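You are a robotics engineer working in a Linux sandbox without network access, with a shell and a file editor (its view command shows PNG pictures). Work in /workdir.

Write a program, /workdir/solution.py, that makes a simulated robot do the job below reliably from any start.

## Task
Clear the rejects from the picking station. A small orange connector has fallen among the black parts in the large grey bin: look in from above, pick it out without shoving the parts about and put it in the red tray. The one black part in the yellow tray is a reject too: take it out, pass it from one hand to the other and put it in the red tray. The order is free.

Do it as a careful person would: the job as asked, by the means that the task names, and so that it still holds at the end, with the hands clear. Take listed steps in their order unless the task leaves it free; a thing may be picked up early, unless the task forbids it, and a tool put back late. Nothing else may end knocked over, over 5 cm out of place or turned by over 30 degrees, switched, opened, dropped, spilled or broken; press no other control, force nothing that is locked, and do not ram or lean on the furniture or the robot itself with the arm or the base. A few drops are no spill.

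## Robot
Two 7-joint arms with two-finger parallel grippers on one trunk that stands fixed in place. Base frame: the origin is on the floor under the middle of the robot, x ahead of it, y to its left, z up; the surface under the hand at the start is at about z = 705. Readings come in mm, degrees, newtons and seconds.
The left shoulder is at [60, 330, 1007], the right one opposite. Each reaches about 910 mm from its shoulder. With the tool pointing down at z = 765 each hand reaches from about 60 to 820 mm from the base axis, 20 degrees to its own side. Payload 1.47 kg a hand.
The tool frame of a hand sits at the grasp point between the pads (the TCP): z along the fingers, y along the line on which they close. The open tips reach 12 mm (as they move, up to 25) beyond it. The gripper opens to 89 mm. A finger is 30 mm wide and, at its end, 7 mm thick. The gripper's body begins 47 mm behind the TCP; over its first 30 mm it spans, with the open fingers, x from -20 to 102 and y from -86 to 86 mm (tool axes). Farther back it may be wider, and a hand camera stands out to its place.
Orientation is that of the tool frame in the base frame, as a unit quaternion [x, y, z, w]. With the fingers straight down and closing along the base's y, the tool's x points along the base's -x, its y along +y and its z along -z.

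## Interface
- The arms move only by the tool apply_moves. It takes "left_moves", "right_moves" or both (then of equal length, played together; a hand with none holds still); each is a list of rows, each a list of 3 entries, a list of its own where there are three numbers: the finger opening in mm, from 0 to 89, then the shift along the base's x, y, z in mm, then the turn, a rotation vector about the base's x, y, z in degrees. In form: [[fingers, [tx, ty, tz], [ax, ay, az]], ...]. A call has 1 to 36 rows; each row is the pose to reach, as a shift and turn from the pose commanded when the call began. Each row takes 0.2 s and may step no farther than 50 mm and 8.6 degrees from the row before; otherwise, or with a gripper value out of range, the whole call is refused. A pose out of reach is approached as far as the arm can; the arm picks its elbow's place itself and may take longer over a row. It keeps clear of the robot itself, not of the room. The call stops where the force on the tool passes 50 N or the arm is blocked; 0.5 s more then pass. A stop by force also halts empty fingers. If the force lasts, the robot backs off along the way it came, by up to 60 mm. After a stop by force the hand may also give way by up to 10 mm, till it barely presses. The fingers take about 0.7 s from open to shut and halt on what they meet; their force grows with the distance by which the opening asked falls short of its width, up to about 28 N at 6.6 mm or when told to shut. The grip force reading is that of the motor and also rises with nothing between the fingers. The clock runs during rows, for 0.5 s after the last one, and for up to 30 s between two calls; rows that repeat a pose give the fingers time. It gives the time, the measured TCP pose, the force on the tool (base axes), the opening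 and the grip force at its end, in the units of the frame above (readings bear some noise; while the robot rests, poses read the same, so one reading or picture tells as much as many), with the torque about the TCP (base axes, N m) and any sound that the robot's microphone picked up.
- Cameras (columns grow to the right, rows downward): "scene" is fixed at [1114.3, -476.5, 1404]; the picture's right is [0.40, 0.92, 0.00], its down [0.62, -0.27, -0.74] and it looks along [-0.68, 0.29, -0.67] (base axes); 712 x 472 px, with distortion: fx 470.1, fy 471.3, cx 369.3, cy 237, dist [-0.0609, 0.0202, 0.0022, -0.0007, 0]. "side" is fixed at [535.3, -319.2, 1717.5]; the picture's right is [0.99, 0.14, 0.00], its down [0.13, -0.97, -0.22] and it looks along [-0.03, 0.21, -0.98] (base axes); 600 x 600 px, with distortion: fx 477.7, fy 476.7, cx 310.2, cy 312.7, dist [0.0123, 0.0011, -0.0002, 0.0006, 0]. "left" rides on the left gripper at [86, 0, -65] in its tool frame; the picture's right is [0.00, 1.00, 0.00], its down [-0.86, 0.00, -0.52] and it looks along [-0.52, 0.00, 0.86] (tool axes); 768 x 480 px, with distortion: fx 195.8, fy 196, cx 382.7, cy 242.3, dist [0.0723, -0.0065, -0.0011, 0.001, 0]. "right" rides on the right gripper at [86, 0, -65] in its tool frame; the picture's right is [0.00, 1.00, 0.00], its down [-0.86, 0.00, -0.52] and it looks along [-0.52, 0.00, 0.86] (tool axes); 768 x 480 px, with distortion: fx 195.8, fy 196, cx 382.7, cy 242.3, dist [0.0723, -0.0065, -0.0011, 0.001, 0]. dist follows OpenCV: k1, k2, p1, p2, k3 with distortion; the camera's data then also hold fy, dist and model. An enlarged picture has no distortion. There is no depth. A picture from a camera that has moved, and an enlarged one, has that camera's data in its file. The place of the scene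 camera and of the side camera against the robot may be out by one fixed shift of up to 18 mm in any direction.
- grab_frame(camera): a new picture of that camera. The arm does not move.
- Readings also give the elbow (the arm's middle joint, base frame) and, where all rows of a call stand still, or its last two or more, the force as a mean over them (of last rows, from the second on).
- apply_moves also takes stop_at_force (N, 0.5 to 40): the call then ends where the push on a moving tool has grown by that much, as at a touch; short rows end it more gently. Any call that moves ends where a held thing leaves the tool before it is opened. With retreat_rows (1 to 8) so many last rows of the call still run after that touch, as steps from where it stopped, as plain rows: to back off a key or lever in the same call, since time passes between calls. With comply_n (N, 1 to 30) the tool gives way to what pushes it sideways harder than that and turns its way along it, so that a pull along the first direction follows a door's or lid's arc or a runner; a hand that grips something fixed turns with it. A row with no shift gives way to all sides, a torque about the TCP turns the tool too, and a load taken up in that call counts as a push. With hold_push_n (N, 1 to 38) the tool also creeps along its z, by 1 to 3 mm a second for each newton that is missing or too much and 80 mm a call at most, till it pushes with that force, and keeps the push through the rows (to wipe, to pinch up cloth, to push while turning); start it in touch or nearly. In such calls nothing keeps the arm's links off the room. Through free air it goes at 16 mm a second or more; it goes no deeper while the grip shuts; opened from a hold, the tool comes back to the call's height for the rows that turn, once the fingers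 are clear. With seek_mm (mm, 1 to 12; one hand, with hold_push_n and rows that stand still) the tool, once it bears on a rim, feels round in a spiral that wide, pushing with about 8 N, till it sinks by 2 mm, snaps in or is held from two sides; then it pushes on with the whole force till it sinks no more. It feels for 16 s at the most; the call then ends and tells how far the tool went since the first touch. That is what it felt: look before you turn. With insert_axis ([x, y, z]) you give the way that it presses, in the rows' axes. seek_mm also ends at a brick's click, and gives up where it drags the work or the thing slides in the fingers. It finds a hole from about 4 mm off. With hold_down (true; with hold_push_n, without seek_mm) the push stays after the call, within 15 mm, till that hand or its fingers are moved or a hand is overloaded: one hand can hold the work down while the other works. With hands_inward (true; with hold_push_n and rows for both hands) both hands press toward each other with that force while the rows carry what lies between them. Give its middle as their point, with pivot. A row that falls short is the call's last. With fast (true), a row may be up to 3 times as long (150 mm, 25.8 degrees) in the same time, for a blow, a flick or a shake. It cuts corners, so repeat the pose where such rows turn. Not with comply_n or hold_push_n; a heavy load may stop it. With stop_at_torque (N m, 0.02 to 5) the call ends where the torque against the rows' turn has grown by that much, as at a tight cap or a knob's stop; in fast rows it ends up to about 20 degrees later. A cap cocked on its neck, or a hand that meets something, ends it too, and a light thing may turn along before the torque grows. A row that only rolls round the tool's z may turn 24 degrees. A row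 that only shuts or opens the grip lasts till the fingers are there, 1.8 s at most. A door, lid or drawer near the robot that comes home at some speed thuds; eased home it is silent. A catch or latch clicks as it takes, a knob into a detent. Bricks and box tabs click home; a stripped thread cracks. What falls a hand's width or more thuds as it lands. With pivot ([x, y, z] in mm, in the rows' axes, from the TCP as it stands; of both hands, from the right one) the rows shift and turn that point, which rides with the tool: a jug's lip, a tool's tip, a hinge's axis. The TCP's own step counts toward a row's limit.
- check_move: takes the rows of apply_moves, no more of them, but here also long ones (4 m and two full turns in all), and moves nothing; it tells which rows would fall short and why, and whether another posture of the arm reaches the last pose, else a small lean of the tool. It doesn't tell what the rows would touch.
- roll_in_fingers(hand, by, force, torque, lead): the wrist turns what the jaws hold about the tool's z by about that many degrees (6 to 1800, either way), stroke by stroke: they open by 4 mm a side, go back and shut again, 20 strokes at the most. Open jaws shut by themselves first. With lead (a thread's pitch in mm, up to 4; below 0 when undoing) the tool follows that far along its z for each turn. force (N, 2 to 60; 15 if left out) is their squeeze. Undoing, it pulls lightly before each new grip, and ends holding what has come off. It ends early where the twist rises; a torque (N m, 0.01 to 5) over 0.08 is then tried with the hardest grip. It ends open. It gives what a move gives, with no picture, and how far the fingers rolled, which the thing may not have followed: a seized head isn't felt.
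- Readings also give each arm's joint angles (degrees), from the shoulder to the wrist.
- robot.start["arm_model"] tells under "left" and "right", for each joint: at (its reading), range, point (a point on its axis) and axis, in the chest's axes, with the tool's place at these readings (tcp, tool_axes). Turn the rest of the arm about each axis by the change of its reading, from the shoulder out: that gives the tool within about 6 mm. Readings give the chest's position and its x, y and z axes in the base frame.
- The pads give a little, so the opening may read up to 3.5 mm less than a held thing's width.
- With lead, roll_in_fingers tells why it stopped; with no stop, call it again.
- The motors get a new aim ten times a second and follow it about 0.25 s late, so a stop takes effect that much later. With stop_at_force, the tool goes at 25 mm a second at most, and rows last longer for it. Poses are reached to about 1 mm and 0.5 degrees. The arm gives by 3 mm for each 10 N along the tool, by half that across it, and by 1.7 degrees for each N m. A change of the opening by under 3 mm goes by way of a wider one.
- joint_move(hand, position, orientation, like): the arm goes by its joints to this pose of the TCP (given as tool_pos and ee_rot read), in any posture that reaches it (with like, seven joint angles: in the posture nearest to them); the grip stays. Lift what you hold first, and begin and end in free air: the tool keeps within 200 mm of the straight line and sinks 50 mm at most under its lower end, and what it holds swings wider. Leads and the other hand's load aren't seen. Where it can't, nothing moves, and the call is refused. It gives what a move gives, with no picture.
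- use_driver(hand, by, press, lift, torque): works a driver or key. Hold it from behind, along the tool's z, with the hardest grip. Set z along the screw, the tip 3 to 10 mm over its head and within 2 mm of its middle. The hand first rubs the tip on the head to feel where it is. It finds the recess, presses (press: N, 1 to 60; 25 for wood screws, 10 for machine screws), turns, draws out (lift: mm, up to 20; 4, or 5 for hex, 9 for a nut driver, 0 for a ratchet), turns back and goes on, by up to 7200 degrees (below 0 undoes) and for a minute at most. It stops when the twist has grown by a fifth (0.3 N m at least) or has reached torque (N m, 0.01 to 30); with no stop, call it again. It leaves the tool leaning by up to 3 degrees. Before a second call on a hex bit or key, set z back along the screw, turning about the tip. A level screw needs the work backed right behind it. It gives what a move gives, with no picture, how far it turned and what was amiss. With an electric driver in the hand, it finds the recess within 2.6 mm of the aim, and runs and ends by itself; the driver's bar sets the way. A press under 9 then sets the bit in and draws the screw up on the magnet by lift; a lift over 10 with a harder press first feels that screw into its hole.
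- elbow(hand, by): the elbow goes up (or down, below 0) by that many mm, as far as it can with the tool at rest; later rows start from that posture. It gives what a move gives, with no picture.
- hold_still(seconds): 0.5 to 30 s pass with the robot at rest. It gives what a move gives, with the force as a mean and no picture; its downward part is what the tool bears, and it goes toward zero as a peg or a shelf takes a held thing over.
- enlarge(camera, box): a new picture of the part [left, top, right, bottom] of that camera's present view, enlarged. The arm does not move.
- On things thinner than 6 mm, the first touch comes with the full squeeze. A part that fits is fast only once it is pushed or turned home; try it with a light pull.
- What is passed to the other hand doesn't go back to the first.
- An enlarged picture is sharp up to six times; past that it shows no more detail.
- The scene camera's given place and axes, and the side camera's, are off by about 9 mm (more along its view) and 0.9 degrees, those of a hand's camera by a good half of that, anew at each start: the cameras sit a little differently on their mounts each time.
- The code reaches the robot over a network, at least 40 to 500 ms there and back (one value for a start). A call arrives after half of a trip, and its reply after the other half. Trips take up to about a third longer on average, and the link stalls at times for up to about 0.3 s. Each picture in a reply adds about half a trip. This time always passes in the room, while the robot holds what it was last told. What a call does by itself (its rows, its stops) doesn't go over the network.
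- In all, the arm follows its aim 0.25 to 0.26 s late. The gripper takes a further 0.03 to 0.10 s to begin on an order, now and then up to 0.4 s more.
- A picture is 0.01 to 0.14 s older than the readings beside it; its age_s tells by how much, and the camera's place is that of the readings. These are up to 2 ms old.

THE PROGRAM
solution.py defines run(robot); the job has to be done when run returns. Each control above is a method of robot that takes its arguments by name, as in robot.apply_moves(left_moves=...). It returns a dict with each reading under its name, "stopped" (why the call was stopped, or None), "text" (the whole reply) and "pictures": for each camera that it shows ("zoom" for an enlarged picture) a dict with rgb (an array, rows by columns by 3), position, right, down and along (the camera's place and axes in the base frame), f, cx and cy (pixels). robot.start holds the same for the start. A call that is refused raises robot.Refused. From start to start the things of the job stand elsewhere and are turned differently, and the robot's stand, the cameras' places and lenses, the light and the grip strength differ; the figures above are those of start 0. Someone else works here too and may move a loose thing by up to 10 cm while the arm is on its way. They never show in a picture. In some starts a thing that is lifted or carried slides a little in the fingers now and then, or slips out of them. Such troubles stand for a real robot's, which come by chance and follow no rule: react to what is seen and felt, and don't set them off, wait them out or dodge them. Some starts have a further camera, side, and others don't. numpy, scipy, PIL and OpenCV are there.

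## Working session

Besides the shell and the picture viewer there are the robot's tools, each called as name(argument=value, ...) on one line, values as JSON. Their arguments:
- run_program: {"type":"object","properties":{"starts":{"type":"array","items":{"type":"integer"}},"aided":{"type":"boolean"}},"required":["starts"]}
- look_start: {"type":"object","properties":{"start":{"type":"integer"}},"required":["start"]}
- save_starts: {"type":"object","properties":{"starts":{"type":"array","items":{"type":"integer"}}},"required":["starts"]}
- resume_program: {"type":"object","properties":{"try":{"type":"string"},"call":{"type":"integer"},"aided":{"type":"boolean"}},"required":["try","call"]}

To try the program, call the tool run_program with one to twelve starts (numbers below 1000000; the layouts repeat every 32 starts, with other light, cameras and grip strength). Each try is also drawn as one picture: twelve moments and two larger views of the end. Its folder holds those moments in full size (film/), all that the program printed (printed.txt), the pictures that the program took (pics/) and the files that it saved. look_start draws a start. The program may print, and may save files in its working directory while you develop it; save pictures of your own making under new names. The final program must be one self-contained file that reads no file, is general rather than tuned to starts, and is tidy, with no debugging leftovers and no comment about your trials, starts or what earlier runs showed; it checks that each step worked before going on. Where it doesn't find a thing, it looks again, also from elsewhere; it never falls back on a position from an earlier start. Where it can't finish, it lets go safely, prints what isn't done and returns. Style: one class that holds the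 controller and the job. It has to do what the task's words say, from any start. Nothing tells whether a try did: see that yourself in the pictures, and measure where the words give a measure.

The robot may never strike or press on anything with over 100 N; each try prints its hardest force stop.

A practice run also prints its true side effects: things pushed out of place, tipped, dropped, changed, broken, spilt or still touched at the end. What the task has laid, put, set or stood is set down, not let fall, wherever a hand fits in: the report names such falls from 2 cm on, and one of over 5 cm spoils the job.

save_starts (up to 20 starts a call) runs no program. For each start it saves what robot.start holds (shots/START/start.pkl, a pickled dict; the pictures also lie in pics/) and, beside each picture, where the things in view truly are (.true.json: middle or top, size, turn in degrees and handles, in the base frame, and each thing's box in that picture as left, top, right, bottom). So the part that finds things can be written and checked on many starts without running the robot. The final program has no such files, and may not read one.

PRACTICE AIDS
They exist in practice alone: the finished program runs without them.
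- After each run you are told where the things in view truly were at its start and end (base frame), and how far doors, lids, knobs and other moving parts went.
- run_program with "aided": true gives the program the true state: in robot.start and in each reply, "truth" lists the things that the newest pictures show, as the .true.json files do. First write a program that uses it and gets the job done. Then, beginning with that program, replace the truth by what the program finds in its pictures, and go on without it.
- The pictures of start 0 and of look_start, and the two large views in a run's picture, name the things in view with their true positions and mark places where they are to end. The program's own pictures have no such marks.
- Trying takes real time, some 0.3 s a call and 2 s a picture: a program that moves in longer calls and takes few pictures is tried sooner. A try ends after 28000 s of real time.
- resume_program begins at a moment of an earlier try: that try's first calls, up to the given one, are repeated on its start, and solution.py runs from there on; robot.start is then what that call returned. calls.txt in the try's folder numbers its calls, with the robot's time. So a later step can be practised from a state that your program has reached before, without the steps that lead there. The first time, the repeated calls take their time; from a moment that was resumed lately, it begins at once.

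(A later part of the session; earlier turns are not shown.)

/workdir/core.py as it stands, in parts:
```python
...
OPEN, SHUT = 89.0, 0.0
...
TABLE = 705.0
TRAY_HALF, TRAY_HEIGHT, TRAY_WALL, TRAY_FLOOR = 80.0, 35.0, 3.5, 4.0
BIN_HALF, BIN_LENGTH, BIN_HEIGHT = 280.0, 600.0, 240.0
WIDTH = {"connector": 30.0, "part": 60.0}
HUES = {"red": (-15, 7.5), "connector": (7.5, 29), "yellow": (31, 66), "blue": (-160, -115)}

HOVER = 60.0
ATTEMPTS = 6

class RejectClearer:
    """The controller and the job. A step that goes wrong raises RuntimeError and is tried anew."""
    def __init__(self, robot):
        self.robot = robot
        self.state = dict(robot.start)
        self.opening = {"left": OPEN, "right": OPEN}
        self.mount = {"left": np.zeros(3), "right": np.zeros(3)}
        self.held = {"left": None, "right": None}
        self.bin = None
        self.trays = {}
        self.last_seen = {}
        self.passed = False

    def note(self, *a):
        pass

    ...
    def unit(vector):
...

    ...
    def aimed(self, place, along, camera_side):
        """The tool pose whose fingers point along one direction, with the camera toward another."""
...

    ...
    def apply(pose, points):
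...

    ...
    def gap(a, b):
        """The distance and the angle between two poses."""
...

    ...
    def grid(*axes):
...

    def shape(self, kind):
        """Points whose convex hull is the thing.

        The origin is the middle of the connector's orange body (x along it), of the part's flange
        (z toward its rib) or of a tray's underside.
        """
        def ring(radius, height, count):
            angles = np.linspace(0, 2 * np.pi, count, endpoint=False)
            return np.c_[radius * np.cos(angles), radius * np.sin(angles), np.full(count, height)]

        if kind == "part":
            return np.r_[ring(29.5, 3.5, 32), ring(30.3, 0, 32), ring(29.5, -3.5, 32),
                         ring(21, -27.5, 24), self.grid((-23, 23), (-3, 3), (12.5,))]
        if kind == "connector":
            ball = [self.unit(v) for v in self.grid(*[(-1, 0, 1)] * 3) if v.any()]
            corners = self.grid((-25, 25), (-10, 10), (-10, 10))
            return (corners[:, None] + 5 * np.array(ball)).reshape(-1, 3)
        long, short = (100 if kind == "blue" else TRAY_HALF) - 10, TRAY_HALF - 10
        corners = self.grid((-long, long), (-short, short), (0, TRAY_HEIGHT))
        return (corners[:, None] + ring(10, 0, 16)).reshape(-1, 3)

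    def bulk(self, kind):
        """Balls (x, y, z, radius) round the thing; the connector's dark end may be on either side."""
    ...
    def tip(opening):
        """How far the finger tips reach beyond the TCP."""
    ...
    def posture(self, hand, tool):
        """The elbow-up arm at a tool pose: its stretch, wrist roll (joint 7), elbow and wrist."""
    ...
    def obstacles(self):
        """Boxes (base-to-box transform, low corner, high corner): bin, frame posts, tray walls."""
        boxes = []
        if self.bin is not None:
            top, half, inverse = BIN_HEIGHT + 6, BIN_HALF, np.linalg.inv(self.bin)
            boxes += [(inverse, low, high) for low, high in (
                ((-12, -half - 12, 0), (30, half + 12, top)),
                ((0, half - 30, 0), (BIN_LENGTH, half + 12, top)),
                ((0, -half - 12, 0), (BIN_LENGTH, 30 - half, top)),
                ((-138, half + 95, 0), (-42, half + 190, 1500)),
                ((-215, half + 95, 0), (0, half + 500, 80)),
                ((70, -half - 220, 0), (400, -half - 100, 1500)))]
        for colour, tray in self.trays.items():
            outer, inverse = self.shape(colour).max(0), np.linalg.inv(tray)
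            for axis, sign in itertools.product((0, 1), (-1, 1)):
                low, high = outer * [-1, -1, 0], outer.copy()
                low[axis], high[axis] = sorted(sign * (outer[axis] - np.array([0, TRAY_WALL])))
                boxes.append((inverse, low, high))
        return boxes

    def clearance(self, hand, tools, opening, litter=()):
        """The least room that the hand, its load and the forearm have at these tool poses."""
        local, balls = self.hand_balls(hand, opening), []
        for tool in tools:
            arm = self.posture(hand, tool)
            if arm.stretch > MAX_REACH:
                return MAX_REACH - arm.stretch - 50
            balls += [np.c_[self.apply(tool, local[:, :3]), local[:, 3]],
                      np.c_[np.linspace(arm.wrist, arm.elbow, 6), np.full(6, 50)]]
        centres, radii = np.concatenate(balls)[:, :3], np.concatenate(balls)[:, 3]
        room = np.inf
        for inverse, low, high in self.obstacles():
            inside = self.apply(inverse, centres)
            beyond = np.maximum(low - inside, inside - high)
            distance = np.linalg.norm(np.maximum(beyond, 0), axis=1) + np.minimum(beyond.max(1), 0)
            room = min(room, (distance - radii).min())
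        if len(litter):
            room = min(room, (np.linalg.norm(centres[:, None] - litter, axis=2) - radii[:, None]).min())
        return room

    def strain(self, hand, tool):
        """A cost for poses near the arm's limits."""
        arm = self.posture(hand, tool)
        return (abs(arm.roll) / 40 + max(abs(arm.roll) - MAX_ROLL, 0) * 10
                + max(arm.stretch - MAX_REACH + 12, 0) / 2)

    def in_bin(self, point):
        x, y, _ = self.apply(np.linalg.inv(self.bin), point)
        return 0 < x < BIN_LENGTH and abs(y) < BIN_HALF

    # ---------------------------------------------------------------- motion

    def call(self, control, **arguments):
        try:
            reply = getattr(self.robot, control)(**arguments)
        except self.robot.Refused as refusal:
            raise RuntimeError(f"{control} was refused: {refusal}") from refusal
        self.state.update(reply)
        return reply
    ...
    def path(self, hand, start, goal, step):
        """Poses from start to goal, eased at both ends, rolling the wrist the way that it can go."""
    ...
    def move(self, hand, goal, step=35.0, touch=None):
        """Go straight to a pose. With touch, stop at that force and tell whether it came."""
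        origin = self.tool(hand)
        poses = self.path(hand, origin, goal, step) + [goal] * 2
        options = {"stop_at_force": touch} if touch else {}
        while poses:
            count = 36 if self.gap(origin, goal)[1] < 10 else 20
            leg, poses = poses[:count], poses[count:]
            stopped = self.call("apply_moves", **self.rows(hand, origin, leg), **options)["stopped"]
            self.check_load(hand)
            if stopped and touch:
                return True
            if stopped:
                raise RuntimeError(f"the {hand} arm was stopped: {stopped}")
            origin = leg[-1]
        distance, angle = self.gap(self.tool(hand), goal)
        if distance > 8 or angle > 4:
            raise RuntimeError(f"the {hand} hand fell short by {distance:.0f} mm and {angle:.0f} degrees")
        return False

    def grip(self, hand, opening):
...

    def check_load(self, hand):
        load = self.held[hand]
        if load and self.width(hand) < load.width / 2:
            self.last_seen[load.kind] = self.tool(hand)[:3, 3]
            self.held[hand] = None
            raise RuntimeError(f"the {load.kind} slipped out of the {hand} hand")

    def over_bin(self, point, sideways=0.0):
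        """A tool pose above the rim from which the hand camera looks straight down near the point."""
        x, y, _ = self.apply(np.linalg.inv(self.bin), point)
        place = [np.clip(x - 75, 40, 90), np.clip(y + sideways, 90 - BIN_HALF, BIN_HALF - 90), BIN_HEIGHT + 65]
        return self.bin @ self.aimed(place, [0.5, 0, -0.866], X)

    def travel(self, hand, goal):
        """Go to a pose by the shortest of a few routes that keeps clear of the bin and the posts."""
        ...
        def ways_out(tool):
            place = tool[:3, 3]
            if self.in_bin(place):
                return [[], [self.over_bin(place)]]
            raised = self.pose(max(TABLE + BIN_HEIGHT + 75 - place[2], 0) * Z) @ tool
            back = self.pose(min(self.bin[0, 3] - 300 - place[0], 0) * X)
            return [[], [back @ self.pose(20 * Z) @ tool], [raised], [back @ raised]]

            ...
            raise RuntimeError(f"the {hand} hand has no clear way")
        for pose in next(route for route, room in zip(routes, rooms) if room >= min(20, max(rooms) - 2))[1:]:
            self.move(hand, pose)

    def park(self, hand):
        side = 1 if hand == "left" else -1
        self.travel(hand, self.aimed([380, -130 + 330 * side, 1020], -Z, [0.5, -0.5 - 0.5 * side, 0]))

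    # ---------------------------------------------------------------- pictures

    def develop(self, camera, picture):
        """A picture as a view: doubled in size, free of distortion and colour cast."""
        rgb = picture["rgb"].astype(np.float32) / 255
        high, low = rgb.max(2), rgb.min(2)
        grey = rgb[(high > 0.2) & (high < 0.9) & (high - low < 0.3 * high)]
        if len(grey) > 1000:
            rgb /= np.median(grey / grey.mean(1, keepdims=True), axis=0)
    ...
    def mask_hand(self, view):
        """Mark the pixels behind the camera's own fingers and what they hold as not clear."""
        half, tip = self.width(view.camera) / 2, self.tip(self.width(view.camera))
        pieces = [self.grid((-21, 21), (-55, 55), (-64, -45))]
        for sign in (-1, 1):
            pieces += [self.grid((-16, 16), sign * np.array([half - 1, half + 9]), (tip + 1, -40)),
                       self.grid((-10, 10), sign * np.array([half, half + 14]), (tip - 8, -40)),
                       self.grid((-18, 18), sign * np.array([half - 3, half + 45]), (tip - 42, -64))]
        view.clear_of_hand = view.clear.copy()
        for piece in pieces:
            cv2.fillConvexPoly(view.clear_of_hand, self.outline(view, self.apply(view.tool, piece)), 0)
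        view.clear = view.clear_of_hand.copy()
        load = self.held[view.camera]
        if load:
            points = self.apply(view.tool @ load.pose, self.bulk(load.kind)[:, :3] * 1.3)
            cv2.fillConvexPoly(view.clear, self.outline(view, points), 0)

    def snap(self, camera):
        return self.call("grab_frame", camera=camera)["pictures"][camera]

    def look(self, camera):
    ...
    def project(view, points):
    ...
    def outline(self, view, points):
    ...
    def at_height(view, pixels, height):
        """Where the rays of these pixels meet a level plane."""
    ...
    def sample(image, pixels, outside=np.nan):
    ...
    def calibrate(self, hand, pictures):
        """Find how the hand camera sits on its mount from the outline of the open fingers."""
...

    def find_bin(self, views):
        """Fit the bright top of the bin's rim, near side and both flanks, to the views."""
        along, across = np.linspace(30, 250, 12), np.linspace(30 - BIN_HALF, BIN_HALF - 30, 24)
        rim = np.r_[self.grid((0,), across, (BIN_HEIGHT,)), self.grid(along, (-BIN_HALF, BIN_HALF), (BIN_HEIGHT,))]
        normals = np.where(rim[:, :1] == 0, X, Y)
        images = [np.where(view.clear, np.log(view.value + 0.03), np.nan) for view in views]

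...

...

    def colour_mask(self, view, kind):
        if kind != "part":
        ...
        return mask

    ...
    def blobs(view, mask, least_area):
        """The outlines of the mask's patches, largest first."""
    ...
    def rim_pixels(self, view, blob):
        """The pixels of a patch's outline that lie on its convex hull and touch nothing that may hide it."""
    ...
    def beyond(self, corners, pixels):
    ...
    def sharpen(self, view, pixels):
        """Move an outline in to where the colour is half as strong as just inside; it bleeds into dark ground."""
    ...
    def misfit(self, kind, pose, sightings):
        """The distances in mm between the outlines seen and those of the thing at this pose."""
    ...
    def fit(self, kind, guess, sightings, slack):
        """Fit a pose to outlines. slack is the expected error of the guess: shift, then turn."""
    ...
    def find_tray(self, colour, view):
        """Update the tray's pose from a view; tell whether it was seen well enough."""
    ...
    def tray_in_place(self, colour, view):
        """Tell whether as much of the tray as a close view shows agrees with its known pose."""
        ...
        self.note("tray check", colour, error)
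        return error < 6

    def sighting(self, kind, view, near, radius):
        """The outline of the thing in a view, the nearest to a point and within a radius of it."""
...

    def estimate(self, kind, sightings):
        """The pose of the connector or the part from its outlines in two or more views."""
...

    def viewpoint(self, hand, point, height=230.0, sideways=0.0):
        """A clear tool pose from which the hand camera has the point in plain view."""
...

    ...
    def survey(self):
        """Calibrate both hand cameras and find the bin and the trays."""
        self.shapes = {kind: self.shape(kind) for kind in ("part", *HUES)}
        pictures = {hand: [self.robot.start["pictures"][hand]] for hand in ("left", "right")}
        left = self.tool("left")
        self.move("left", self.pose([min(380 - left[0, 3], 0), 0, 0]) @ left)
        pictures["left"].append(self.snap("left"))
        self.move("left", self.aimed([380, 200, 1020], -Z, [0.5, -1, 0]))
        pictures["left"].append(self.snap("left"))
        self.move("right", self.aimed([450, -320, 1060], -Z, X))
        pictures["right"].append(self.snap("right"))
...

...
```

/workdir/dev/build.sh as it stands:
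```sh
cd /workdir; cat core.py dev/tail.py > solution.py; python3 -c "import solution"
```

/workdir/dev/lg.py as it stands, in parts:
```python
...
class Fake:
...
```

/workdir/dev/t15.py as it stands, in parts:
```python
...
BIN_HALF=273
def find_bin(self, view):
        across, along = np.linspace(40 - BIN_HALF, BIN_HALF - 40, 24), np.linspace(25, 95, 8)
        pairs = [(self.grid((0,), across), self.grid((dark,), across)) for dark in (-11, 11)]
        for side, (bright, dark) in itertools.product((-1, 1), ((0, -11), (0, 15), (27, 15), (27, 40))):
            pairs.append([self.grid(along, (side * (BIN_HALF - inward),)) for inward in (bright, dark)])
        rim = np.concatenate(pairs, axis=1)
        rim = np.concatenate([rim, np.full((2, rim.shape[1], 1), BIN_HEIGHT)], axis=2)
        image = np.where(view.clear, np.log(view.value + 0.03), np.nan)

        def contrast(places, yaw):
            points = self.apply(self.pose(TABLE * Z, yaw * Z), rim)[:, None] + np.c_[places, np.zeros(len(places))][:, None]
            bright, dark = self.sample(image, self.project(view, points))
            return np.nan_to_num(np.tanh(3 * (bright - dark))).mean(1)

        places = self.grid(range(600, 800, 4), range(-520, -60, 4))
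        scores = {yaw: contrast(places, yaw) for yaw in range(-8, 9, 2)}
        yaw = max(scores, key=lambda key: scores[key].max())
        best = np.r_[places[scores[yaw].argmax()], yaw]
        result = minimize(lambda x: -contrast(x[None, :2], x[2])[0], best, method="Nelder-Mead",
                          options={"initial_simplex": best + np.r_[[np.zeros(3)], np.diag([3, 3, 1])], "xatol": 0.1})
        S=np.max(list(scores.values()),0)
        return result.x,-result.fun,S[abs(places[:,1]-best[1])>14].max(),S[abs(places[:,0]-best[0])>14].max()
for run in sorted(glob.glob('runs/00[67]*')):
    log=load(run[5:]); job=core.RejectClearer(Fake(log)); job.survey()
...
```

View /workdir/dev/m1.png

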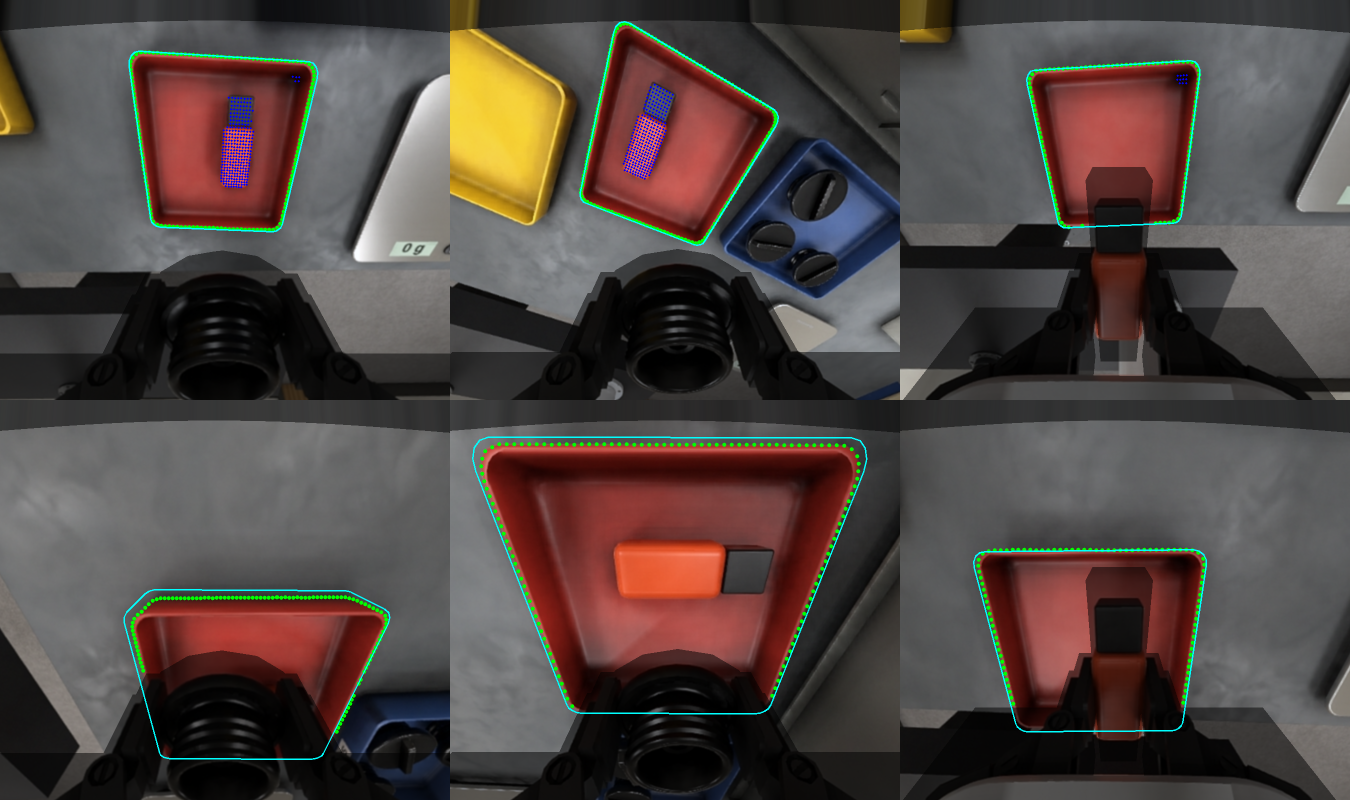

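```bash
cd /workdir && cp core.py dev/core_v1.py && python3 - <<'E'
s=open('core.py').read()
def rep(a,b,cnt=1):
    global s
    assert s.count(a)>=1,a
    s=s.replace(a,b)
def between(a,b,new):
    global s
    i=s.index(a); j=s.index(b,i) if b else len(s)
    s=s[:i]+new+s[j:]
rep('BIN_HALF, BIN_LENGTH, BIN_HEIGHT = 280.0, 600.0, 240.0\nWIDTH = {"connector": 30.0, "part": 60.0}',
    'BIN_HALF, BIN_LENGTH, BIN_HEIGHT = 273.0, 600.0, 240.0\nCONNECTOR_WIDTH, FLANGE_WIDTH, RIB_WIDTH = 30.0, 60.0, 6.0')
rep('HOVER = 60.0\nATTEMPTS = 6','HOVER = 55.0\nATTEMPTS = 8')
between('        self.bin = None\n','    def note','''        self.shapes = {kind: self.shape(kind) for kind in ("part", *HUES)}
        self.bin = None
        self.trays = {}
        self.last_seen = {}
        self.failed_grasps = []
        self.passed = False

''')
rep('''ring(21, -27.5, 24), self.grid((-23, 23), (-3, 3), (12.5,))]''','''ring(21, -26, 24), self.grid((-23, 23), (-3, 3), (14,))]''')
rep('''        if kind == "part":
            return np.c_[self.shape(kind)[::2], np.ones(len(self.shape(kind)[::2]))]
''','''        if kind == "part":
            return np.pad(self.shapes[kind][::2], ((0, 0), (0, 1)), constant_values=1)
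''')
between('''            boxes += [(inverse, low, high) for low, high in (''','''        for colour, tray in self.trays.items():''','''            boxes += [(inverse, low, high) for low, high in (
                ((-14, -half - 18, 0), (28, half + 18, top)),
                ((0, half - 32, 0), (BIN_LENGTH, half + 18, top)),
                ((0, -half - 18, 0), (BIN_LENGTH, 32 - half, top)),
                ((-142, half + 88, 0), (-42, half + 200, 1500)),
                ((-218, half + 92, 0), (0, half + 500, 80)),
                ((70, -half - 230, 0), (400, -half - 105, 1500)))]
''')
rep('''            outer, inverse = self.shape(colour).max(0), np.linalg.inv(tray)''','''            outer, inverse = self.shapes[colour].max(0), np.linalg.inv(tray)''')
between('''        centres, radii = np.concatenate(balls)''','''        for inverse, low, high in self.obstacles():''','''        centres, radii = np.concatenate(balls)[:, :3], np.concatenate(balls)[:, 3]
        room = (centres[:, 2] - radii - TABLE)[radii > 14].min()
''')
between('''    def in_bin(self, point):''','''    # ---------------------------------------------------------------- motion''','''    def in_bin(self, point):
        x, y, _ = self.apply(np.linalg.inv(self.bin), point)
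        return 0 < x < BIN_LENGTH and abs(y) < BIN_HALF

    def tray_under(self, point):
        """The colour of the tray that a point lies in or over, or None."""
        for colour, tray in self.trays.items():
            if np.all(np.abs(self.apply(np.linalg.inv(tray), point)[:2]) < self.shapes[colour].max(0)[:2]):
                return colour
        return None

''')
rep('''            self.check_load(hand)
''','''            self.check_loads()
''')
between('''    def check_load(self, hand):''','''    def over_bin(''','''    def check_loads(self):
        for hand, load in self.held.items():
            if load and self.width(hand) < load.width / 2:
                self.held[hand] = None
                raise RuntimeError(f"the {load.kind} slipped out of the {hand} hand")
            if load:
                self.last_seen[load.kind] = (self.tool(hand) @ load.pose)[:3, 3]

''')
rep('''            if load and self.width(hand) < load.width / 2:
                self.held[hand] = None
                raise RuntimeError(f"the {load.kind} slipped out of the {hand} hand")
            if load:
                self.last_seen[load.kind] = (self.tool(hand) @ load.pose)[:3, 3]
''','''            if load is None:
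                continue
            self.last_seen[load.kind] = (self.tool(hand) @ load.pose)[:3, 3]
            if self.width(hand) < load.width / 2:
                self.held[hand] = None
                raise RuntimeError(f"the {load.kind} slipped out of the {hand} hand")
''')
rep('''            return [[], [back @ self.pose(20 * Z) @ tool], [raised], [back @ raised]]''',
    '''            return [[], [self.pose(HOVER * Z) @ tool], [back @ self.pose(20 * Z) @ tool], [raised], [back @ raised]]''')
between('''    def park(self, hand):''','''    # ---------------------------------------------------------------- pictures''','''    def park(self, hand):
        pose = self.aimed(PARK[hand][0], -Z, PARK[hand][1])
        if self.gap(self.tool(hand), pose)[0] > 10:
            self.travel(hand, pose)

''')
rep('''HOVER = 55.0''','''# Where each hand waits, and the side that its camera is on there.
PARK = {"left": ((380, 200, 1020), (0.5, -1, 0)), "right": ((380, -460, 1020), (1, 0, 0))}
HOVER = 55.0''')
between('''        view.clear_of_hand = view.clear.copy()''','''    def snap(''','''        load = self.held[view.camera]
        if load:
            pieces.append(self.apply(load.pose, self.bulk(load.kind)[:, :3] * 1.3))
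        for piece in pieces:
            cv2.fillConvexPoly(view.clear, self.outline(view, self.apply(view.tool, piece)), 0)

''')
between('''    def find_bin(self, views):''','''    def colour_mask(''','''    def find_bin(self, view):
        """Fit the bright bands of the bin's rim to a view from above; give the score and the pose."""
        across, along = np.linspace(40 - BIN_HALF, BIN_HALF - 40, 24), np.linspace(25, 95, 8)
        pairs = [[self.grid((inward,), across, (BIN_HEIGHT,)) for inward in pair] for pair in ((0, -11), (0, 11))]
        for side, pair in itertools.product((-1, 1), ((0, -11), (0, 15), (27, 15), (27, 40))):
            pairs.append([self.grid(along, (side * (BIN_HALF - inward),), (BIN_HEIGHT,)) for inward in pair])
        rim, image = np.concatenate(pairs, axis=1), np.where(view.clear, np.log(view.value + 0.03), np.nan)

        def contrast(places, yaw):
            points = self.apply(self.pose(turn=yaw * Z), rim)[:, None] + places[:, None]
            bright, dark = self.sample(image, self.project(view, points))
            return np.nan_to_num(np.tanh(3 * (bright - dark))).mean(1)

        places = self.grid(range(600, 800, 4), range(-520, -60, 4), (TABLE,))
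        scores = {yaw: contrast(places, yaw) for yaw in range(-8, 9, 2)}
        yaw = max(scores, key=lambda key: scores[key].max())
        best = np.r_[places[scores[yaw].argmax(), :2], yaw]
        result = minimize(lambda x: -contrast(np.array([[*x[:2], TABLE]]), x[2])[0], best, method="Nelder-Mead",
                          options={"initial_simplex": best + np.r_[[np.zeros(3)], np.diag([3, 3, 1])], "xatol": 0.1})
        self.note("bin", result.x, -result.fun)
        return -result.fun, self.pose([*result.x[:2], TABLE], result.x[2] * Z)

''')
rep("return error < 6","return error < 11")
between('''    def sighting(self, kind, view, near, radius):''','''    def estimate(''','''    def candidates(self, kind, view, near, radius):
        """Places and outlines of patches that may be the thing, within a radius of a point, nearest first.

        Black parts in the bin or in the blue tray are never the reject.
        """
        least, most = {"connector": (600, 6000), "part": (1100, 9000)}[kind]
        found = []
        for blob in self.blobs(view, self.colour_mask(view, kind), 200):
            in_bin = self.in_bin(self.at_height(view, blob[:, 0].mean(0), TABLE + BIN_HEIGHT)[0]) or self.in_bin(
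                self.at_height(view, blob[:, 0].mean(0), TABLE + 100)[0])
            height = TABLE + (100 if in_bin else 25)
            middle, size, _ = cv2.minAreaRect(self.at_height(view, blob[:, 0], height)[:, :2].astype(np.float32))
            place, pixels = np.array([*middle, height]), self.rim_pixels(view, blob)
            if kind == "part" and (in_bin or self.tray_under(place) == "blue"):
                continue
            if np.linalg.norm(middle - near[:2]) < radius and least < size[0] * size[1] < most and len(pixels) > 20:
                found.append((place, self.sharpen(view, pixels) if kind == "connector" else pixels))
        return sorted(found, key=lambda item: np.linalg.norm((item[0] - near)[:2]))

''')
between('''    def viewpoint(self, hand, point''',None,'''    def viewpoints(self, hand, point, height, offsets=(0,)):
        """Clear tool poses side by side from which the hand camera has a point in plain view."""
        if self.in_bin(point):
            return [self.over_bin(point, 2 * offset) for offset in offsets]
        homeward = self.unit((PARK[hand][0] - point) * [1, 1, 0])
        shifts = [0 * X, -40 * X, -80 * X, -130 * X, 60 * homeward, 130 * homeward]
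        options = []
        for yaw, shift in itertools.product(range(-180, 180, 30), shifts):
            frame = self.pose([*point[:2], TABLE + height - 65] + shift, yaw * Z)
            tools = [frame @ self.aimed([-50, offset, 0], -Z, X) for offset in offsets]
            options.append((max(30 - self.clearance(hand, tools, OPEN), 0) + self.strain(hand, tools[0])
                            + np.linalg.norm(shift) / 15 + self.gap(tools[0], self.tool(hand))[1] / 25, tools))
        return min(options, key=lambda item: item[0])[1]

    def look_from(self, hand, tool):
        self.travel(hand, tool)
        if not self.held[hand] and self.opening[hand] != OPEN:
            self.grip(hand, OPEN)
        return self.look(hand)

    def search_places(self):
        """Points that cover the table in front of the bin."""
        return list(self.apply(self.bin, self.grid((-300, -150), (0, 220, -220), (25,))))

    def see_tray(self, hand, colour):
        """Look at a tray where it was, else all over the table, and give the view of it."""
        known = [self.trays[colour][:3, 3]] if colour in self.trays else []
        for place in known + self.search_places():
            tool = self.viewpoints(hand, place, 260)[0]
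            if self.clearance(hand, [tool], OPEN) < 10:
                continue
            view = self.look_from(hand, tool)
            if not self.find_tray(colour, view):
                continue
            if np.linalg.norm((self.trays[colour][:3, 3] - place)[:2]) > 60:
                view = self.look_from(hand, self.viewpoints(hand, self.trays[colour][:3, 3], 260)[0])
                self.find_tray(colour, view)
            return view
        raise RuntimeError(f"the {colour} tray was not found")

    def measure(self, hand, kind, near):
        """The thing near a point, from three views: its pose and outlines, or None if it is not there."""
        sightings, tools = [], self.viewpoints(hand, near, 210, (-50, 50, 0))
        if self.clearance(hand, tools, OPEN) < 10:
            return None
        for tool in tools:
            view = self.look_from(hand, tool)
            found = self.candidates(kind, view, near, 130)
            sightings += [(view, pixels) for _, pixels in found[:1]]
        if len(sightings) < 2:
            return None
        for colour in self.trays:
            if np.linalg.norm((self.trays[colour][:3, 3] - near)[:2]) < 170:
                self.find_tray(colour, sightings[-1][0])
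        pose, error = self.estimate(kind, sightings)
        self.note("located", kind, pose[:3, 3], pose[:3, 0], pose[:3, 2], error)
        if error > 1.3 or pose[2, 3] < TABLE:
            return None
        self.last_seen[kind] = pose[:3, 3]
        return SimpleNamespace(kind=kind, pose=pose, sightings=sightings)

    def locate(self, hand, kind):
        """Measure the thing where it was last seen, or else search the bin and the table for it."""
        near, tried = self.last_seen[kind], []
        places = sorted(self.search_places() + [self.apply(self.bin, [150, 0, 100])] * (kind == "connector"),
                        key=lambda place: np.linalg.norm((place - near)[:2]))
        thing = self.measure(hand, kind, near)
        for place in [near] + places:
            if thing:
                break
            tool = self.viewpoints(hand, place, 330)[0]
            if self.clearance(hand, [tool], OPEN) < 10:
                continue
            for spot, _ in self.candidates(kind, self.look_from(hand, tool), place, 330):
                if not thing and all(np.linalg.norm(spot - other) > 40 for other in tried):
                    tried.append(spot)
                    thing = self.measure(hand, kind, spot)
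        if not thing:
            raise RuntimeError(f"the {kind} was not found")
        return thing

    def litter(self, view, colour):
        """Points of whatever lies in a tray."""
        x, y = self.shapes[colour].max(0)[:2] - 8
        points = self.apply(self.trays[colour], self.grid(np.arange(-x, x + 1, 4), np.arange(-y, y + 1, 4), (22,)))
        low, high = HUES[colour]
        bare = (view.hue > low) & (view.hue < high) & (view.saturation > 0.25) & (view.value > 0.05)
        other = cv2.morphologyEx((~bare).astype(np.uint8) & view.clear, cv2.MORPH_OPEN, np.ones((11, 11)))
        points = points[self.sample(other, self.project(view, points), 0) > 0.5]
        return np.concatenate([points + rise * Z for rise in (-12, 0, 12)]) if len(points) > 20 else points[:0]

    def rib_direction(self, part):
        """The direction of an upright part's rib: the one along which the longest edges run."""
        patch = self.grid(np.linspace(-20, 20, 21), np.arange(-10, 10.1, 0.5), (9,))

        def edges(yaw):
            points = self.apply(self.pose(part.pose[:3, 3], yaw * Z), patch)
            shades = [self.sample(view.value, self.project(view, points), 0).reshape(21, -1) for view, _ in part.sightings]
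            return np.abs(np.median(np.diff(np.sqrt(shades)), axis=1)).sum()

        return self.pose(turn=max(range(0, 180, 3), key=edges) * Z)[:3, 0]

    # ---------------------------------------------------------------- picking, passing, placing

    def connector_grasps(self, connector):
        """Ways to grip the orange body across; toward its higher end it stands clearer of what lies round it."""
        middle, length = connector.pose[:3, 3], connector.pose[:3, 0]
        for outward, sideways in itertools.product((-12, 0, 10, 18, 22, 25, 28, 32, 38), range(-24, 25, 6)):
            along = self.unit(np.r_[np.tan(np.radians([outward, sideways])), -1])
            flank = min(connector.pose[:3, 1:3].T, key=lambda axis: abs(axis @ along))
            across, skew, slant = self.unit(flank - along * (flank @ along)), abs(flank @ along), abs(length @ along)
            for sign, shift in itertools.product((-1, 1), (-8, 0, 8)):
                depth = 9 - 12 * slant - self.tip(CONNECTOR_WIDTH)
                tool = self.aimed(middle + shift * length + depth * along, along, sign * np.cross(across, along))
                cost = 12 * skew + 14 * abs(across[2]) + 8 * slant + abs(shift) / 8 - 2 * shift * np.clip(length[2], -0.3, 0.3)
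                yield tool, CONNECTOR_WIDTH + 22 * skew, (4.5,), cost

    def part_grasps(self, part):
        """Ways to grip the flange across, as nearly along the part's axis as may be, or else the rib."""
        middle, axis = part.pose[:3, 3], part.pose[:3, 2]
        lying = abs(axis[2]) < 0.8
        if lying:
            headings = [np.degrees(np.arctan2(axis[1], axis[0])) + turn for turn in (-90, 90)]
        else:
            headings = range(-180, 180, 10)
        for heading, lean in itertools.product(headings, range(-50, 51, 10) if lying else (0,)):
            across = self.pose(turn=heading * Z)[:3, 0]
            along = self.pose(turn=lean * across)[:3, :3] @ -Z
            tool = self.aimed(middle + (17 - self.tip(FLANGE_WIDTH)) * along, along, np.cross(across, along))
            yield tool, FLANGE_WIDTH, (8, 5, 3), 12 * (1 - abs(axis @ along)) + 10 * abs(axis @ across)
        if axis[2] > 0.9 and self.tray_under(middle):
            rib = self.rib_direction(part)
            for sign in (-1, 1):
                yield self.aimed(middle + (3 + self.tip(RIB_WIDTH)) * Z, -Z, sign * rib), RIB_WIDTH, (8,), 15

    def plan_grasp(self, hand, thing):
        """The best grasp: the tool pose, the way in, the thing's width there and the opening on the way."""
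        middle = thing.pose[:3, 3]
        colour = self.tray_under(middle)
        litter = self.litter(thing.sightings[-1][0], colour) if colour else np.zeros((0, 3))
        own = self.apply(thing.pose, self.bulk(thing.kind)[:, :3])
        litter = litter[self.beyond(own[:, :2], litter[:, :2]) > 14]
        options = []
        for tool, width, margins, cost in (self.part_grasps if thing.kind == "part" else self.connector_grasps)(thing):
            way = -self.unit(Z - tool[:3, 1] * tool[2, 1])
            tips = self.apply(tool, self.grid((-15, 15), (-width / 2 - 7, width / 2 + 7), (self.tip(width),)))
            tool = self.pose(way * max(TABLE + TRAY_FLOOR * bool(colour) + 2 - tips[:, 2].min(), 0) / way[2]) @ tool
            cost += self.strain(hand, tool) + self.gap(tool, self.tool(hand))[1] / 60
            cost += 5 * sum(max(np.divide(self.gap(tool, other), (10, 12))) < 1 for other in self.failed_grasps)
            if options and cost > min(option.cost for option in options):
                continue
            shut = self.clearance(hand, [tool], width, litter)
            for margin in margins:
                tools = [self.pose(-back * way) @ tool for back in (0, 15, HOVER)]
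                room = min(shut, self.clearance(hand, tools, width + 2 * margin, litter))
                options.append(SimpleNamespace(
                    tool=tool, way=way, width=width, opening=width + 2 * margin, room=room,
                    cost=cost + 2 * max(6 - room, 0) + max(15 - room, 0) / 5 + 1.5 * (margins[0] - margin)))
        grasp = min(options, key=lambda option: option.cost)
        self.note("grasp", thing.kind, *(grasp.tool[:3, k] for k in (3, 0, 1, 2)), grasp.opening, grasp.cost, grasp.room)
        if grasp.room < -2:
            raise RuntimeError(f"the {hand} hand has no room to grip the {thing.kind}")
        return grasp

    def correction(self, hand, thing):
        """Look again from close by: check that the thing is still there, and give the shift across the view."""
        view, middle = self.look(hand), thing.pose[:3, 3]
        found = self.candidates(thing.kind, view, middle, 130)
        if not found:
            raise RuntimeError(f"the {thing.kind} is gone")
        close = [(view, found[0][1])]
        if np.median(np.abs(self.misfit(thing.kind, thing.pose, close))) > 4:
            self.last_seen[thing.kind] = found[0][0]
            raise RuntimeError(f"the {thing.kind} has moved")
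        shift = self.fit(thing.kind, thing.pose, close, (4, 4, 4, 0.1, 0.1, 0.1))[0][:3, 3] - middle
        ray = self.unit(middle - view.place)
        self.note("correction", shift - ray * (shift @ ray), shift @ ray)
        return self.pose(shift - ray * (shift @ ray))

    def take(self, hand, kind, pose, width):
        """Shut the fingers on a thing and check that it is between them."""
        felt = self.grip(hand, SHUT)
        self.note("gripped", kind, felt, self.state[hand + "_ft_force"])
        if not 0.55 * width < felt < width + 8:
            self.grip(hand, max(felt, width) + 10)
            self.move(hand, self.tool(hand) @ self.pose(-HOVER * Z), 10)
            raise RuntimeError(f"the {hand} hand missed the {kind}")
        self.held[hand] = SimpleNamespace(kind=kind, pose=np.linalg.inv(self.tool(hand)) @ pose, width=felt)

    def release(self, hand):
        """Open the fingers a little round the load and lift them clear."""
        self.held[hand] = None
        self.grip(hand, self.width(hand) + 12)
        self.move(hand, self.pose(70 * Z) @ self.tool(hand), 10)

    def pick(self, hand, kind):
        thing = self.locate(hand, kind)
        grasp = self.plan_grasp(hand, thing)
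        self.opening[hand] = grasp.opening
        self.travel(hand, self.pose(-HOVER * grasp.way) @ grasp.tool)
        shift = self.correction(hand, thing)
        tool = shift @ grasp.tool
        self.failed_grasps.append(tool)
        if (self.move(hand, self.pose(-36 * grasp.way) @ tool, 8, touch=4) or self.move(hand, tool, 3, touch=3)):
            short = self.gap(self.tool(hand), tool)[0]
            self.note("touch", short)
            self.move(hand, self.pose(-(HOVER if short > 9 else 2) * grasp.way) @ self.tool(hand), 10)
            if short > 9:
                raise RuntimeError(f"the fingers met something beside the {kind}")
        self.take(hand, kind, shift @ thing.pose, grasp.width)
        self.failed_grasps.pop()
        if grasp.width == RIB_WIDTH:
            self.draw_off_wall(hand)
        else:
            self.move(hand, self.pose(-HOVER * grasp.way) @ self.tool(hand), 10)

    def draw_off_wall(self, hand):
        """Move a part held by its rib toward the tray's middle, where the fingers fit round its flange."""
        start = self.tool(hand)
        inward = 35 * self.unit((self.trays[self.tray_under(start[:3, 3])] - start)[:3, 3] * [1, 1, 0])
        self.move(hand, self.pose(4 * Z) @ start)
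        self.move(hand, self.pose(4 * Z + inward) @ start, 5, touch=4)
        self.move(hand, self.pose(-5 * Z) @ self.tool(hand), 2, touch=2.5)
        self.release(hand)

    def plan_hand_over(self):
        """Poses of the giving and the taking hand: face to face, the fingers crossed round the flange."""
        load = self.held["left"]
        axis = load.pose[:3, 2] * np.sign(load.pose[2, 2])
        tilt = np.clip(np.degrees(np.arctan2(axis[0], axis[2])), -30, 30)
        facing = self.pose(load.pose[:3, 3], tilt * Y) @ self.aimed([0, 0, 0], -Z, Y)
        body = self.apply(np.linalg.inv(facing) @ load.pose, self.shapes["part"])[:, 1]
        facing = facing @ self.pose([0, (body.min() + body.max()) / 2, -4])
        options = []
        for x, share in itertools.product((390, 350, 430), (0, 0.5, 1)):
            giver = self.aimed([x, -40, TABLE + 160], -Y, [0.906, 0, -0.423]) @ self.pose(turn=-share * tilt * Y)
            taker = giver @ facing
            taker = taker @ self.pose(turn=180 * Z * (taker[2, 0] < 0))
            room = min(self.clearance("left", [giver, giver @ self.pose(-90 * Z)], OPEN),
                       self.clearance("right", [taker, taker @ self.pose(-80 * Z)], OPEN))
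            options.append((max(20 - room, 0) + abs(x - 390) / 40 + abs(share - 0.5), giver, facing))
        return *min(options, key=lambda item: item[0])[1:], np.ptp(body)

    def hand_over(self):
        """Pass the part from the left hand to the right."""
        giver, facing, width = self.plan_hand_over()
        self.travel("left", giver)
        taker = self.tool("left") @ facing
        taker = taker @ self.pose(turn=180 * Z * (taker[2, 0] < 0))
        self.opening["right"] = OPEN
        self.travel("right", taker @ self.pose(-80 * Z))
        try:
            if self.move("right", taker, 5, touch=5) and self.gap(self.tool("right"), taker)[0] > 6:
                raise RuntimeError("the right hand met something before it was round the part")
            self.take("right", "part", self.tool("left") @ self.held["left"].pose, width)
        except RuntimeError:
            self.move("right", taker @ self.pose(-80 * Z), 15)
            raise
        self.held["left"] = None
        self.grip("left", OPEN)
        self.passed = self.width("right") > width / 2
        try:
            self.move("left", giver @ self.pose(-90 * Z), 15)
        finally:
            self.move("left", giver @ self.pose(-90 * Z), 15)

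    def plan_place(self, hand, colour, litter):
        """The tool pose that sets the load on a tray's floor with the most room round it, and that room."""
        load, tray = self.held[hand], self.trays[colour]
        level = self.aimed([0, 0, 0], -Z, X)
        if load.kind == "connector":
            length = load.pose[:3, 0] * np.sign(load.pose[0, 0])
            level = level @ self.pose(turn=np.clip(np.degrees(np.arcsin(length[2])), -40, 40) * Y)
        half = load.width / 2 + 7
        body = self.apply(level @ load.pose, self.shapes[load.kind])
        tips = self.apply(level, self.grid((-15, 15), (-half, half), (self.tip(load.width),)))
        foot = np.r_[(body.min(0) + body.max(0))[:2] / 2, min(body[:, 2].min(), tips[:, 2].min())]
        spots = self.grid(*[(-35, -30, -20, 0, 20, 30, 35)] * 2)
        if colour == "red" and not len(litter):
            spots = spots[np.abs(spots).max(1) >= 35]
        options = []
        for yaw in range(0, 360, 45):
            for spot in spots:
                tool = tray @ self.pose([*spot, TRAY_FLOOR], yaw * Z) @ self.pose(-foot) @ level
                room = self.clearance(hand, [tool], load.width + 12, litter)
                options.append((self.strain(hand, tool) + 2 * max(8 - room, 0) + max(18 - room, 0) / 2
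                                + self.gap(tool, self.tool(hand))[1] / 60, tool, room))
        cost, tool, room = min(options, key=lambda item: item[0])
        self.note("place", load.kind, tool[:3, 3], tool[:3, 0], tool[:3, 2], cost, room, len(litter))
        if room < -4:
            raise RuntimeError(f"there is no room in the {colour} tray")
        return tool, room

    def place(self, hand, colour):
        """Lower the load into a tray till it bears on the floor; a load that has slid gets there early."""
        tool, room = self.plan_place(hand, colour, self.litter(self.see_tray(hand, colour), colour))
        hover = self.pose((HOVER + 10) * Z) @ tool
        self.travel(hand, hover)
        if not self.tray_in_place(colour, self.look(hand)):
            raise RuntimeError(f"the {colour} tray has moved")
        if not self.move(hand, self.pose(30 * Z) @ tool, 5, touch=3):
            self.move(hand, self.pose(-8 * Z) @ tool, 2, touch=2.5)
        early = self.tool(hand)[2, 3] - tool[2, 3]
        self.note("set down", early, self.state[hand + "_ft_force"])
        if early > (29 if room > 7 else 15):
            self.move(hand, hover, 10)
            raise RuntimeError(f"the {hand} hand met something above the {colour} tray's floor")
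        self.release(hand)

    def let_go(self):
        """Set down whatever is still held, by touch, right below the hand."""
        for hand in self.held:
            if self.held[hand]:
                below = self.tool(hand)
                below[2, 3] = TABLE
                self.move(hand, below, 4, touch=3)
                self.release(hand)

    # ---------------------------------------------------------------- the job

    def survey(self):
        """Calibrate both hand cameras, and find the bin, the trays and about where the rejects lie."""
        pictures = {hand: [self.robot.start["pictures"][hand]] for hand in PARK}
        left = self.tool("left")
        for tool in (self.pose(min(380 - left[0, 3], 0) * X) @ left, self.aimed(PARK["left"][0], -Z, PARK["left"][1])):
            self.move("left", tool)
            pictures["left"].append(self.snap("left"))
        fits = []
        for y in (-320, -250, -390):
            for tool in (self.aimed([450, y, 1060], -Z, X), self.aimed([560, y, 1060], [0.5, 0, -0.866], X)):
                self.move("right", tool)
                pictures["right"].append(self.snap("right"))
            calibrated = [self.calibrate(hand, pictures[hand]) for hand in PARK]
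            over_table, over_rim = (self.develop("right", picture) for picture in pictures["right"][-2:])
            fits.append(self.find_bin(over_rim))
            if fits[-1][0] > 0.78 and all(calibrated):
                break
        score, pose = max(fits, key=lambda fit: fit[0])
        if score < 0.5:
            raise RuntimeError("the bin was not found")
        self.bin = pose
        views = [over_table] + [self.develop(hand, pictures[hand][0]) for hand in PARK]
        for colour in ("blue", "yellow", "red"):
            if not any(self.find_tray(colour, view) for view in views) and colour != "blue":
                self.see_tray("right", colour)
        self.last_seen["part"] = self.apply(self.trays["yellow"], 30 * Z)
        heap = self.apply(self.bin, [150, 0, 100])
        found = self.candidates("connector", over_rim, heap, BIN_HALF)
        self.last_seen["connector"] = found[0][0] if found else heap

    def in_red_tray(self, kinds):
        """Look into the red tray, and give those of the things that lie in it."""
        view, middle = self.see_tray("right", "red"), self.trays["red"][:3, 3]
        return [kind for kind in kinds
                if any(self.tray_under(place) == "red" for place, _ in self.candidates(kind, view, middle, 120))]

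    def clear(self, kind):
        """Bring a reject to the red tray, going on from whatever an earlier attempt has reached."""
        hand = "left" if kind == "part" and not self.passed else "right"
        if not any(self.held.values()):
            self.park("right" if hand == "left" else "left")
            self.pick(hand, kind)
        if not any(self.held.values()):
            self.pick(hand, kind)
        if self.held["left"]:
            self.hand_over()
        self.park("left")
        if not self.held["right"]:
            raise RuntimeError(f"the {kind} is not in hand yet")
        self.place("right", "red")
        if not self.in_red_tray([kind]):
            raise RuntimeError(f"the {kind} does not lie in the red tray")

    def attempt(self, step, *arguments, times=1):
        """Try a step till it works, so many times at the most, and tell whether it did."""
        for _ in range(times):
            try:
                step(*arguments)
                return True
            except RuntimeError as trouble:
                print(f"Trouble: {trouble}.")
        return False

    def run(self):
        left_over = ["connector", "part"]
        if self.attempt(self.survey, times=2):
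            for kind in list(left_over):
                if self.attempt(self.clear, kind, times=ATTEMPTS):
                    left_over.remove(kind)
                self.attempt(self.let_go, times=2)
            for hand in PARK:
                self.attempt(self.park, hand, times=2)
        for kind in left_over:
            print(f"Not done: the {kind} has not been set down in the red tray.")
        if not left_over:
            print("Both rejects lie in the red tray.")


def run(robot):
    RejectClearer(robot).run()
''')
open('core.py','w').write(s)
E
sed -i 's/print(\[l\[:150\] for l in rec.lines if .PRINT. in l or .Trace. in l\]\[-3:\]/print([l.replace("PRINT ","")[:90] for l in rec.lines if "PRINT" in l or "Trace" in l][-5:]/' dev/tail.py; sh dev/build.sh; python3 - <<'E'
import sys; sys.path.insert(0,'/workdir/dev')
from lg import *
import core,time
from core import *
for run in ('007_start2','007_start6','007_start17'):
    log=load(run); job=RejectClearer(Fake(log)); 
    job.find_bin_=job.find_bin; job.find_bin=lambda v:(0.9,job.find_bin_(v)[1])
    job.survey(); job.note=lambda *a:print(*a); print(job.last_seen)
    def views(hand,idx):
        out=[]
        for i in idx: job.state.update(log[i-1][2]); out.append(job.develop(hand,log[i][2]['pictures'][hand]))
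        return out
    for hand,kind,idx in (('right','connector',(12,14,16)),('left','part',(47,49,51) if run!='007_start6' else (38,40,42))):
        vs=iter(views(hand,idx)); job.look_from=lambda h,t:next(vs)
        t=time.time(); th=job.measure(hand,kind,job.last_seen[kind]); t1=time.time(); g=job.plan_grasp(hand,th); print('t',t1-t,time.time()-t1,job.posture(hand,g.tool).stretch)
        v=views(hand,[idx[-1]+2])[0]; job.look=lambda h:v; job.correction(hand,th)
E
```

```text
{'part': array([500.79, -42.43, 735.07]), 'connector': array([ 863.04, -246.85,  805.  ])}
located connector [ 852.02 -249.14  813.45] [0.94 0.25 0.24] [-0.18 -0.22  0.96] 0.43914639147724666
grasp connector [ 853.12 -248.81  831.2 ] [0.9  0.21 0.39] [ 0.23 -0.97 -0.01] [ 0.37  0.1  -0.92] 42.65194223021916 2.402147299676484 15.56842910295336
t 0.2619147300720215 0.35935354232788086 633.5343514717914
correction [ 0.34  0.63 -0.07] -1.9016568621366328
tray yellow [499.31 -37.17 704.89] 89.81963602654339 0.37146191912739096
located part [458.42 -80.98 734.18] [0.02 1.   0.01] [-0.04 -0.01  1.  ] 0.3087054378703635
grasp part [458.42 -80.98 762.04] [-0. -1.  0.] [-1.  0.  0.] [ 0.  0. -1.] 22.0 16.60718319265007 17.54273787719808
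t 1.8231711387634277 0.24392127990722656 496.33435917601395
correction [-1.3  -1.89  0.88] 1.4704849450813755
{'part': array([501.26,   7.75, 734.99]), 'connector': array([ 861.47, -194.29,  805.  ])}
located connector [ 851.58 -196.79  812.47] [0.95 0.24 0.21] [-0.16 -0.22  0.96] 0.3770266838131376
grasp connector [ 851.56 -196.56  830.45] [0.88 0.18 0.43] [ 0.21 -0.98 -0.01] [ 0.42  0.09 -0.9 ] 43.058057192180016 2.9294552456959897 10.463479797272498
t 0.29763364791870117 0.35815978050231934 627.8137240426728
correction [ 0.73  0.23 -0.19] -3.6117918246771024
tray yellow [499.    10.16 705.01] 0.5742224647735554 0.3936811083358867
located part [498.9   10.4  734.37] [1.   0.01 0.09] [-0.09  0.05  0.99] 0.43261875315899334
grasp part [498.9   10.4  738.07] [ 0.87 -0.5   0.  ] [-0.5  -0.87  0.  ] [ 0.  0. -1.] 76.0 0.26500350217497465 31.17656411093011
t 2.017179012298584 0.09703278541564941 467.50216620728827
correction [-1.26 -0.15  0.73] 1.4500552874053576
{'part': array([ 497.82, -137.37,  735.16]), 'connector': array([ 856.67, -348.35,  805.  ])}
located connector [ 848.87 -345.35  811.68] [0.95 0.25 0.2 ] [-0.15 -0.21  0.97] 0.5254366869587145
grasp connector [ 849.9  -345.07  829.53] [0.9  0.2  0.39] [ 0.22 -0.97 -0.01] [ 0.37  0.1  -0.92] 42.45772471964334 2.100824366794722 17.134445978188978
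t 0.3428647518157959 0.28119850158691406 628.7681982309578
correction [ 0.69 -1.26 -0.23] -2.8052346137678117
tray yellow [ 499.99 -140.18  705.1 ] 89.82595237251988 0.29444108384014184
located part [ 487.12 -112.53  735.26] [1.   0.04 0.05] [-0.05  0.07  1.  ] 0.40749576005551547
grasp part [ 487.12 -112.53  738.96] [ 0.5  -0.87  0.  ] [-0.87 -0.5   0.  ] [ 0.  0. -1.] 76.0 1.0985063302399742 14.585342895473957
t 1.677201271057129 0.07329463958740234 539.4408721425281
correction [-0.36  0.6   0.45] 0.9240455025617291
```

```bash
cd /workdir && cat > dev/ed.py <<'E'
class Ed:
    def __init__(s): s.s=open('/workdir/core.py').read()
    def rep(s,a,b):
        assert s.s.count(a)==1,(s.s.count(a),a)
        s.s=s.s.replace(a,b)
    def between(s,a,b,new):
        i=s.s.index(a); j=s.s.index(b,i) if b else len(s.s)
        s.s=s.s[:i]+new+s.s[j:]
    def save(s): open('/workdir/core.py','w').write(s.s)
E
python3 - <<'E'
import sys; sys.path.insert(0,'/workdir/dev')
from ed import Ed
e=Ed()
e.rep('''        try:
            self.move("left", giver @ self.pose(-90 * Z), 15)
        finally:
            self.move("left", giver @ self.pose(-90 * Z), 15)
''','''        self.move("left", giver @ self.pose(-90 * Z), 15)
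''')
e.between('    def clear(self, kind):','    def attempt(','''    def deliver(self, kind):
        self.place("right", "red")
        if not self.in_red_tray([kind]):
            raise RuntimeError(f"the {kind} does not lie in the red tray")

    def clear(self, kind):
        """Bring a reject to the red tray. Each round takes the step that is due, also after trouble."""
        for _ in range(ROUNDS):
            if self.held["right"]:
                if self.attempt(self.deliver, kind):
                    return True
            elif self.held["left"]:
                if not self.attempt(self.hand_over) and self.held["left"]:
                    self.attempt(self.place, "left", "yellow")
            else:
                self.attempt(self.pick, "left" if kind == "part" and not self.passed else "right", kind)
        return False

''')
e.rep('if self.attempt(self.clear, kind, times=ATTEMPTS):','if self.clear(kind):')
e.rep('ATTEMPTS = 8','ROUNDS = 14')
e.rep('''    def pick(self, hand, kind):
''','''    def pick(self, hand, kind):
        self.park(OTHER[hand])
''')
e.rep('''        tool, room = self.plan_place(hand, colour,''','''        self.park(OTHER[hand])
        tool, room = self.plan_place(hand, colour,''')
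e.rep('HOVER = 55.0','OTHER = {"left": "right", "right": "left"}\nHOVER = 55.0')
e.save()
E
sh dev/build.sh
```

```text
(no output)
```

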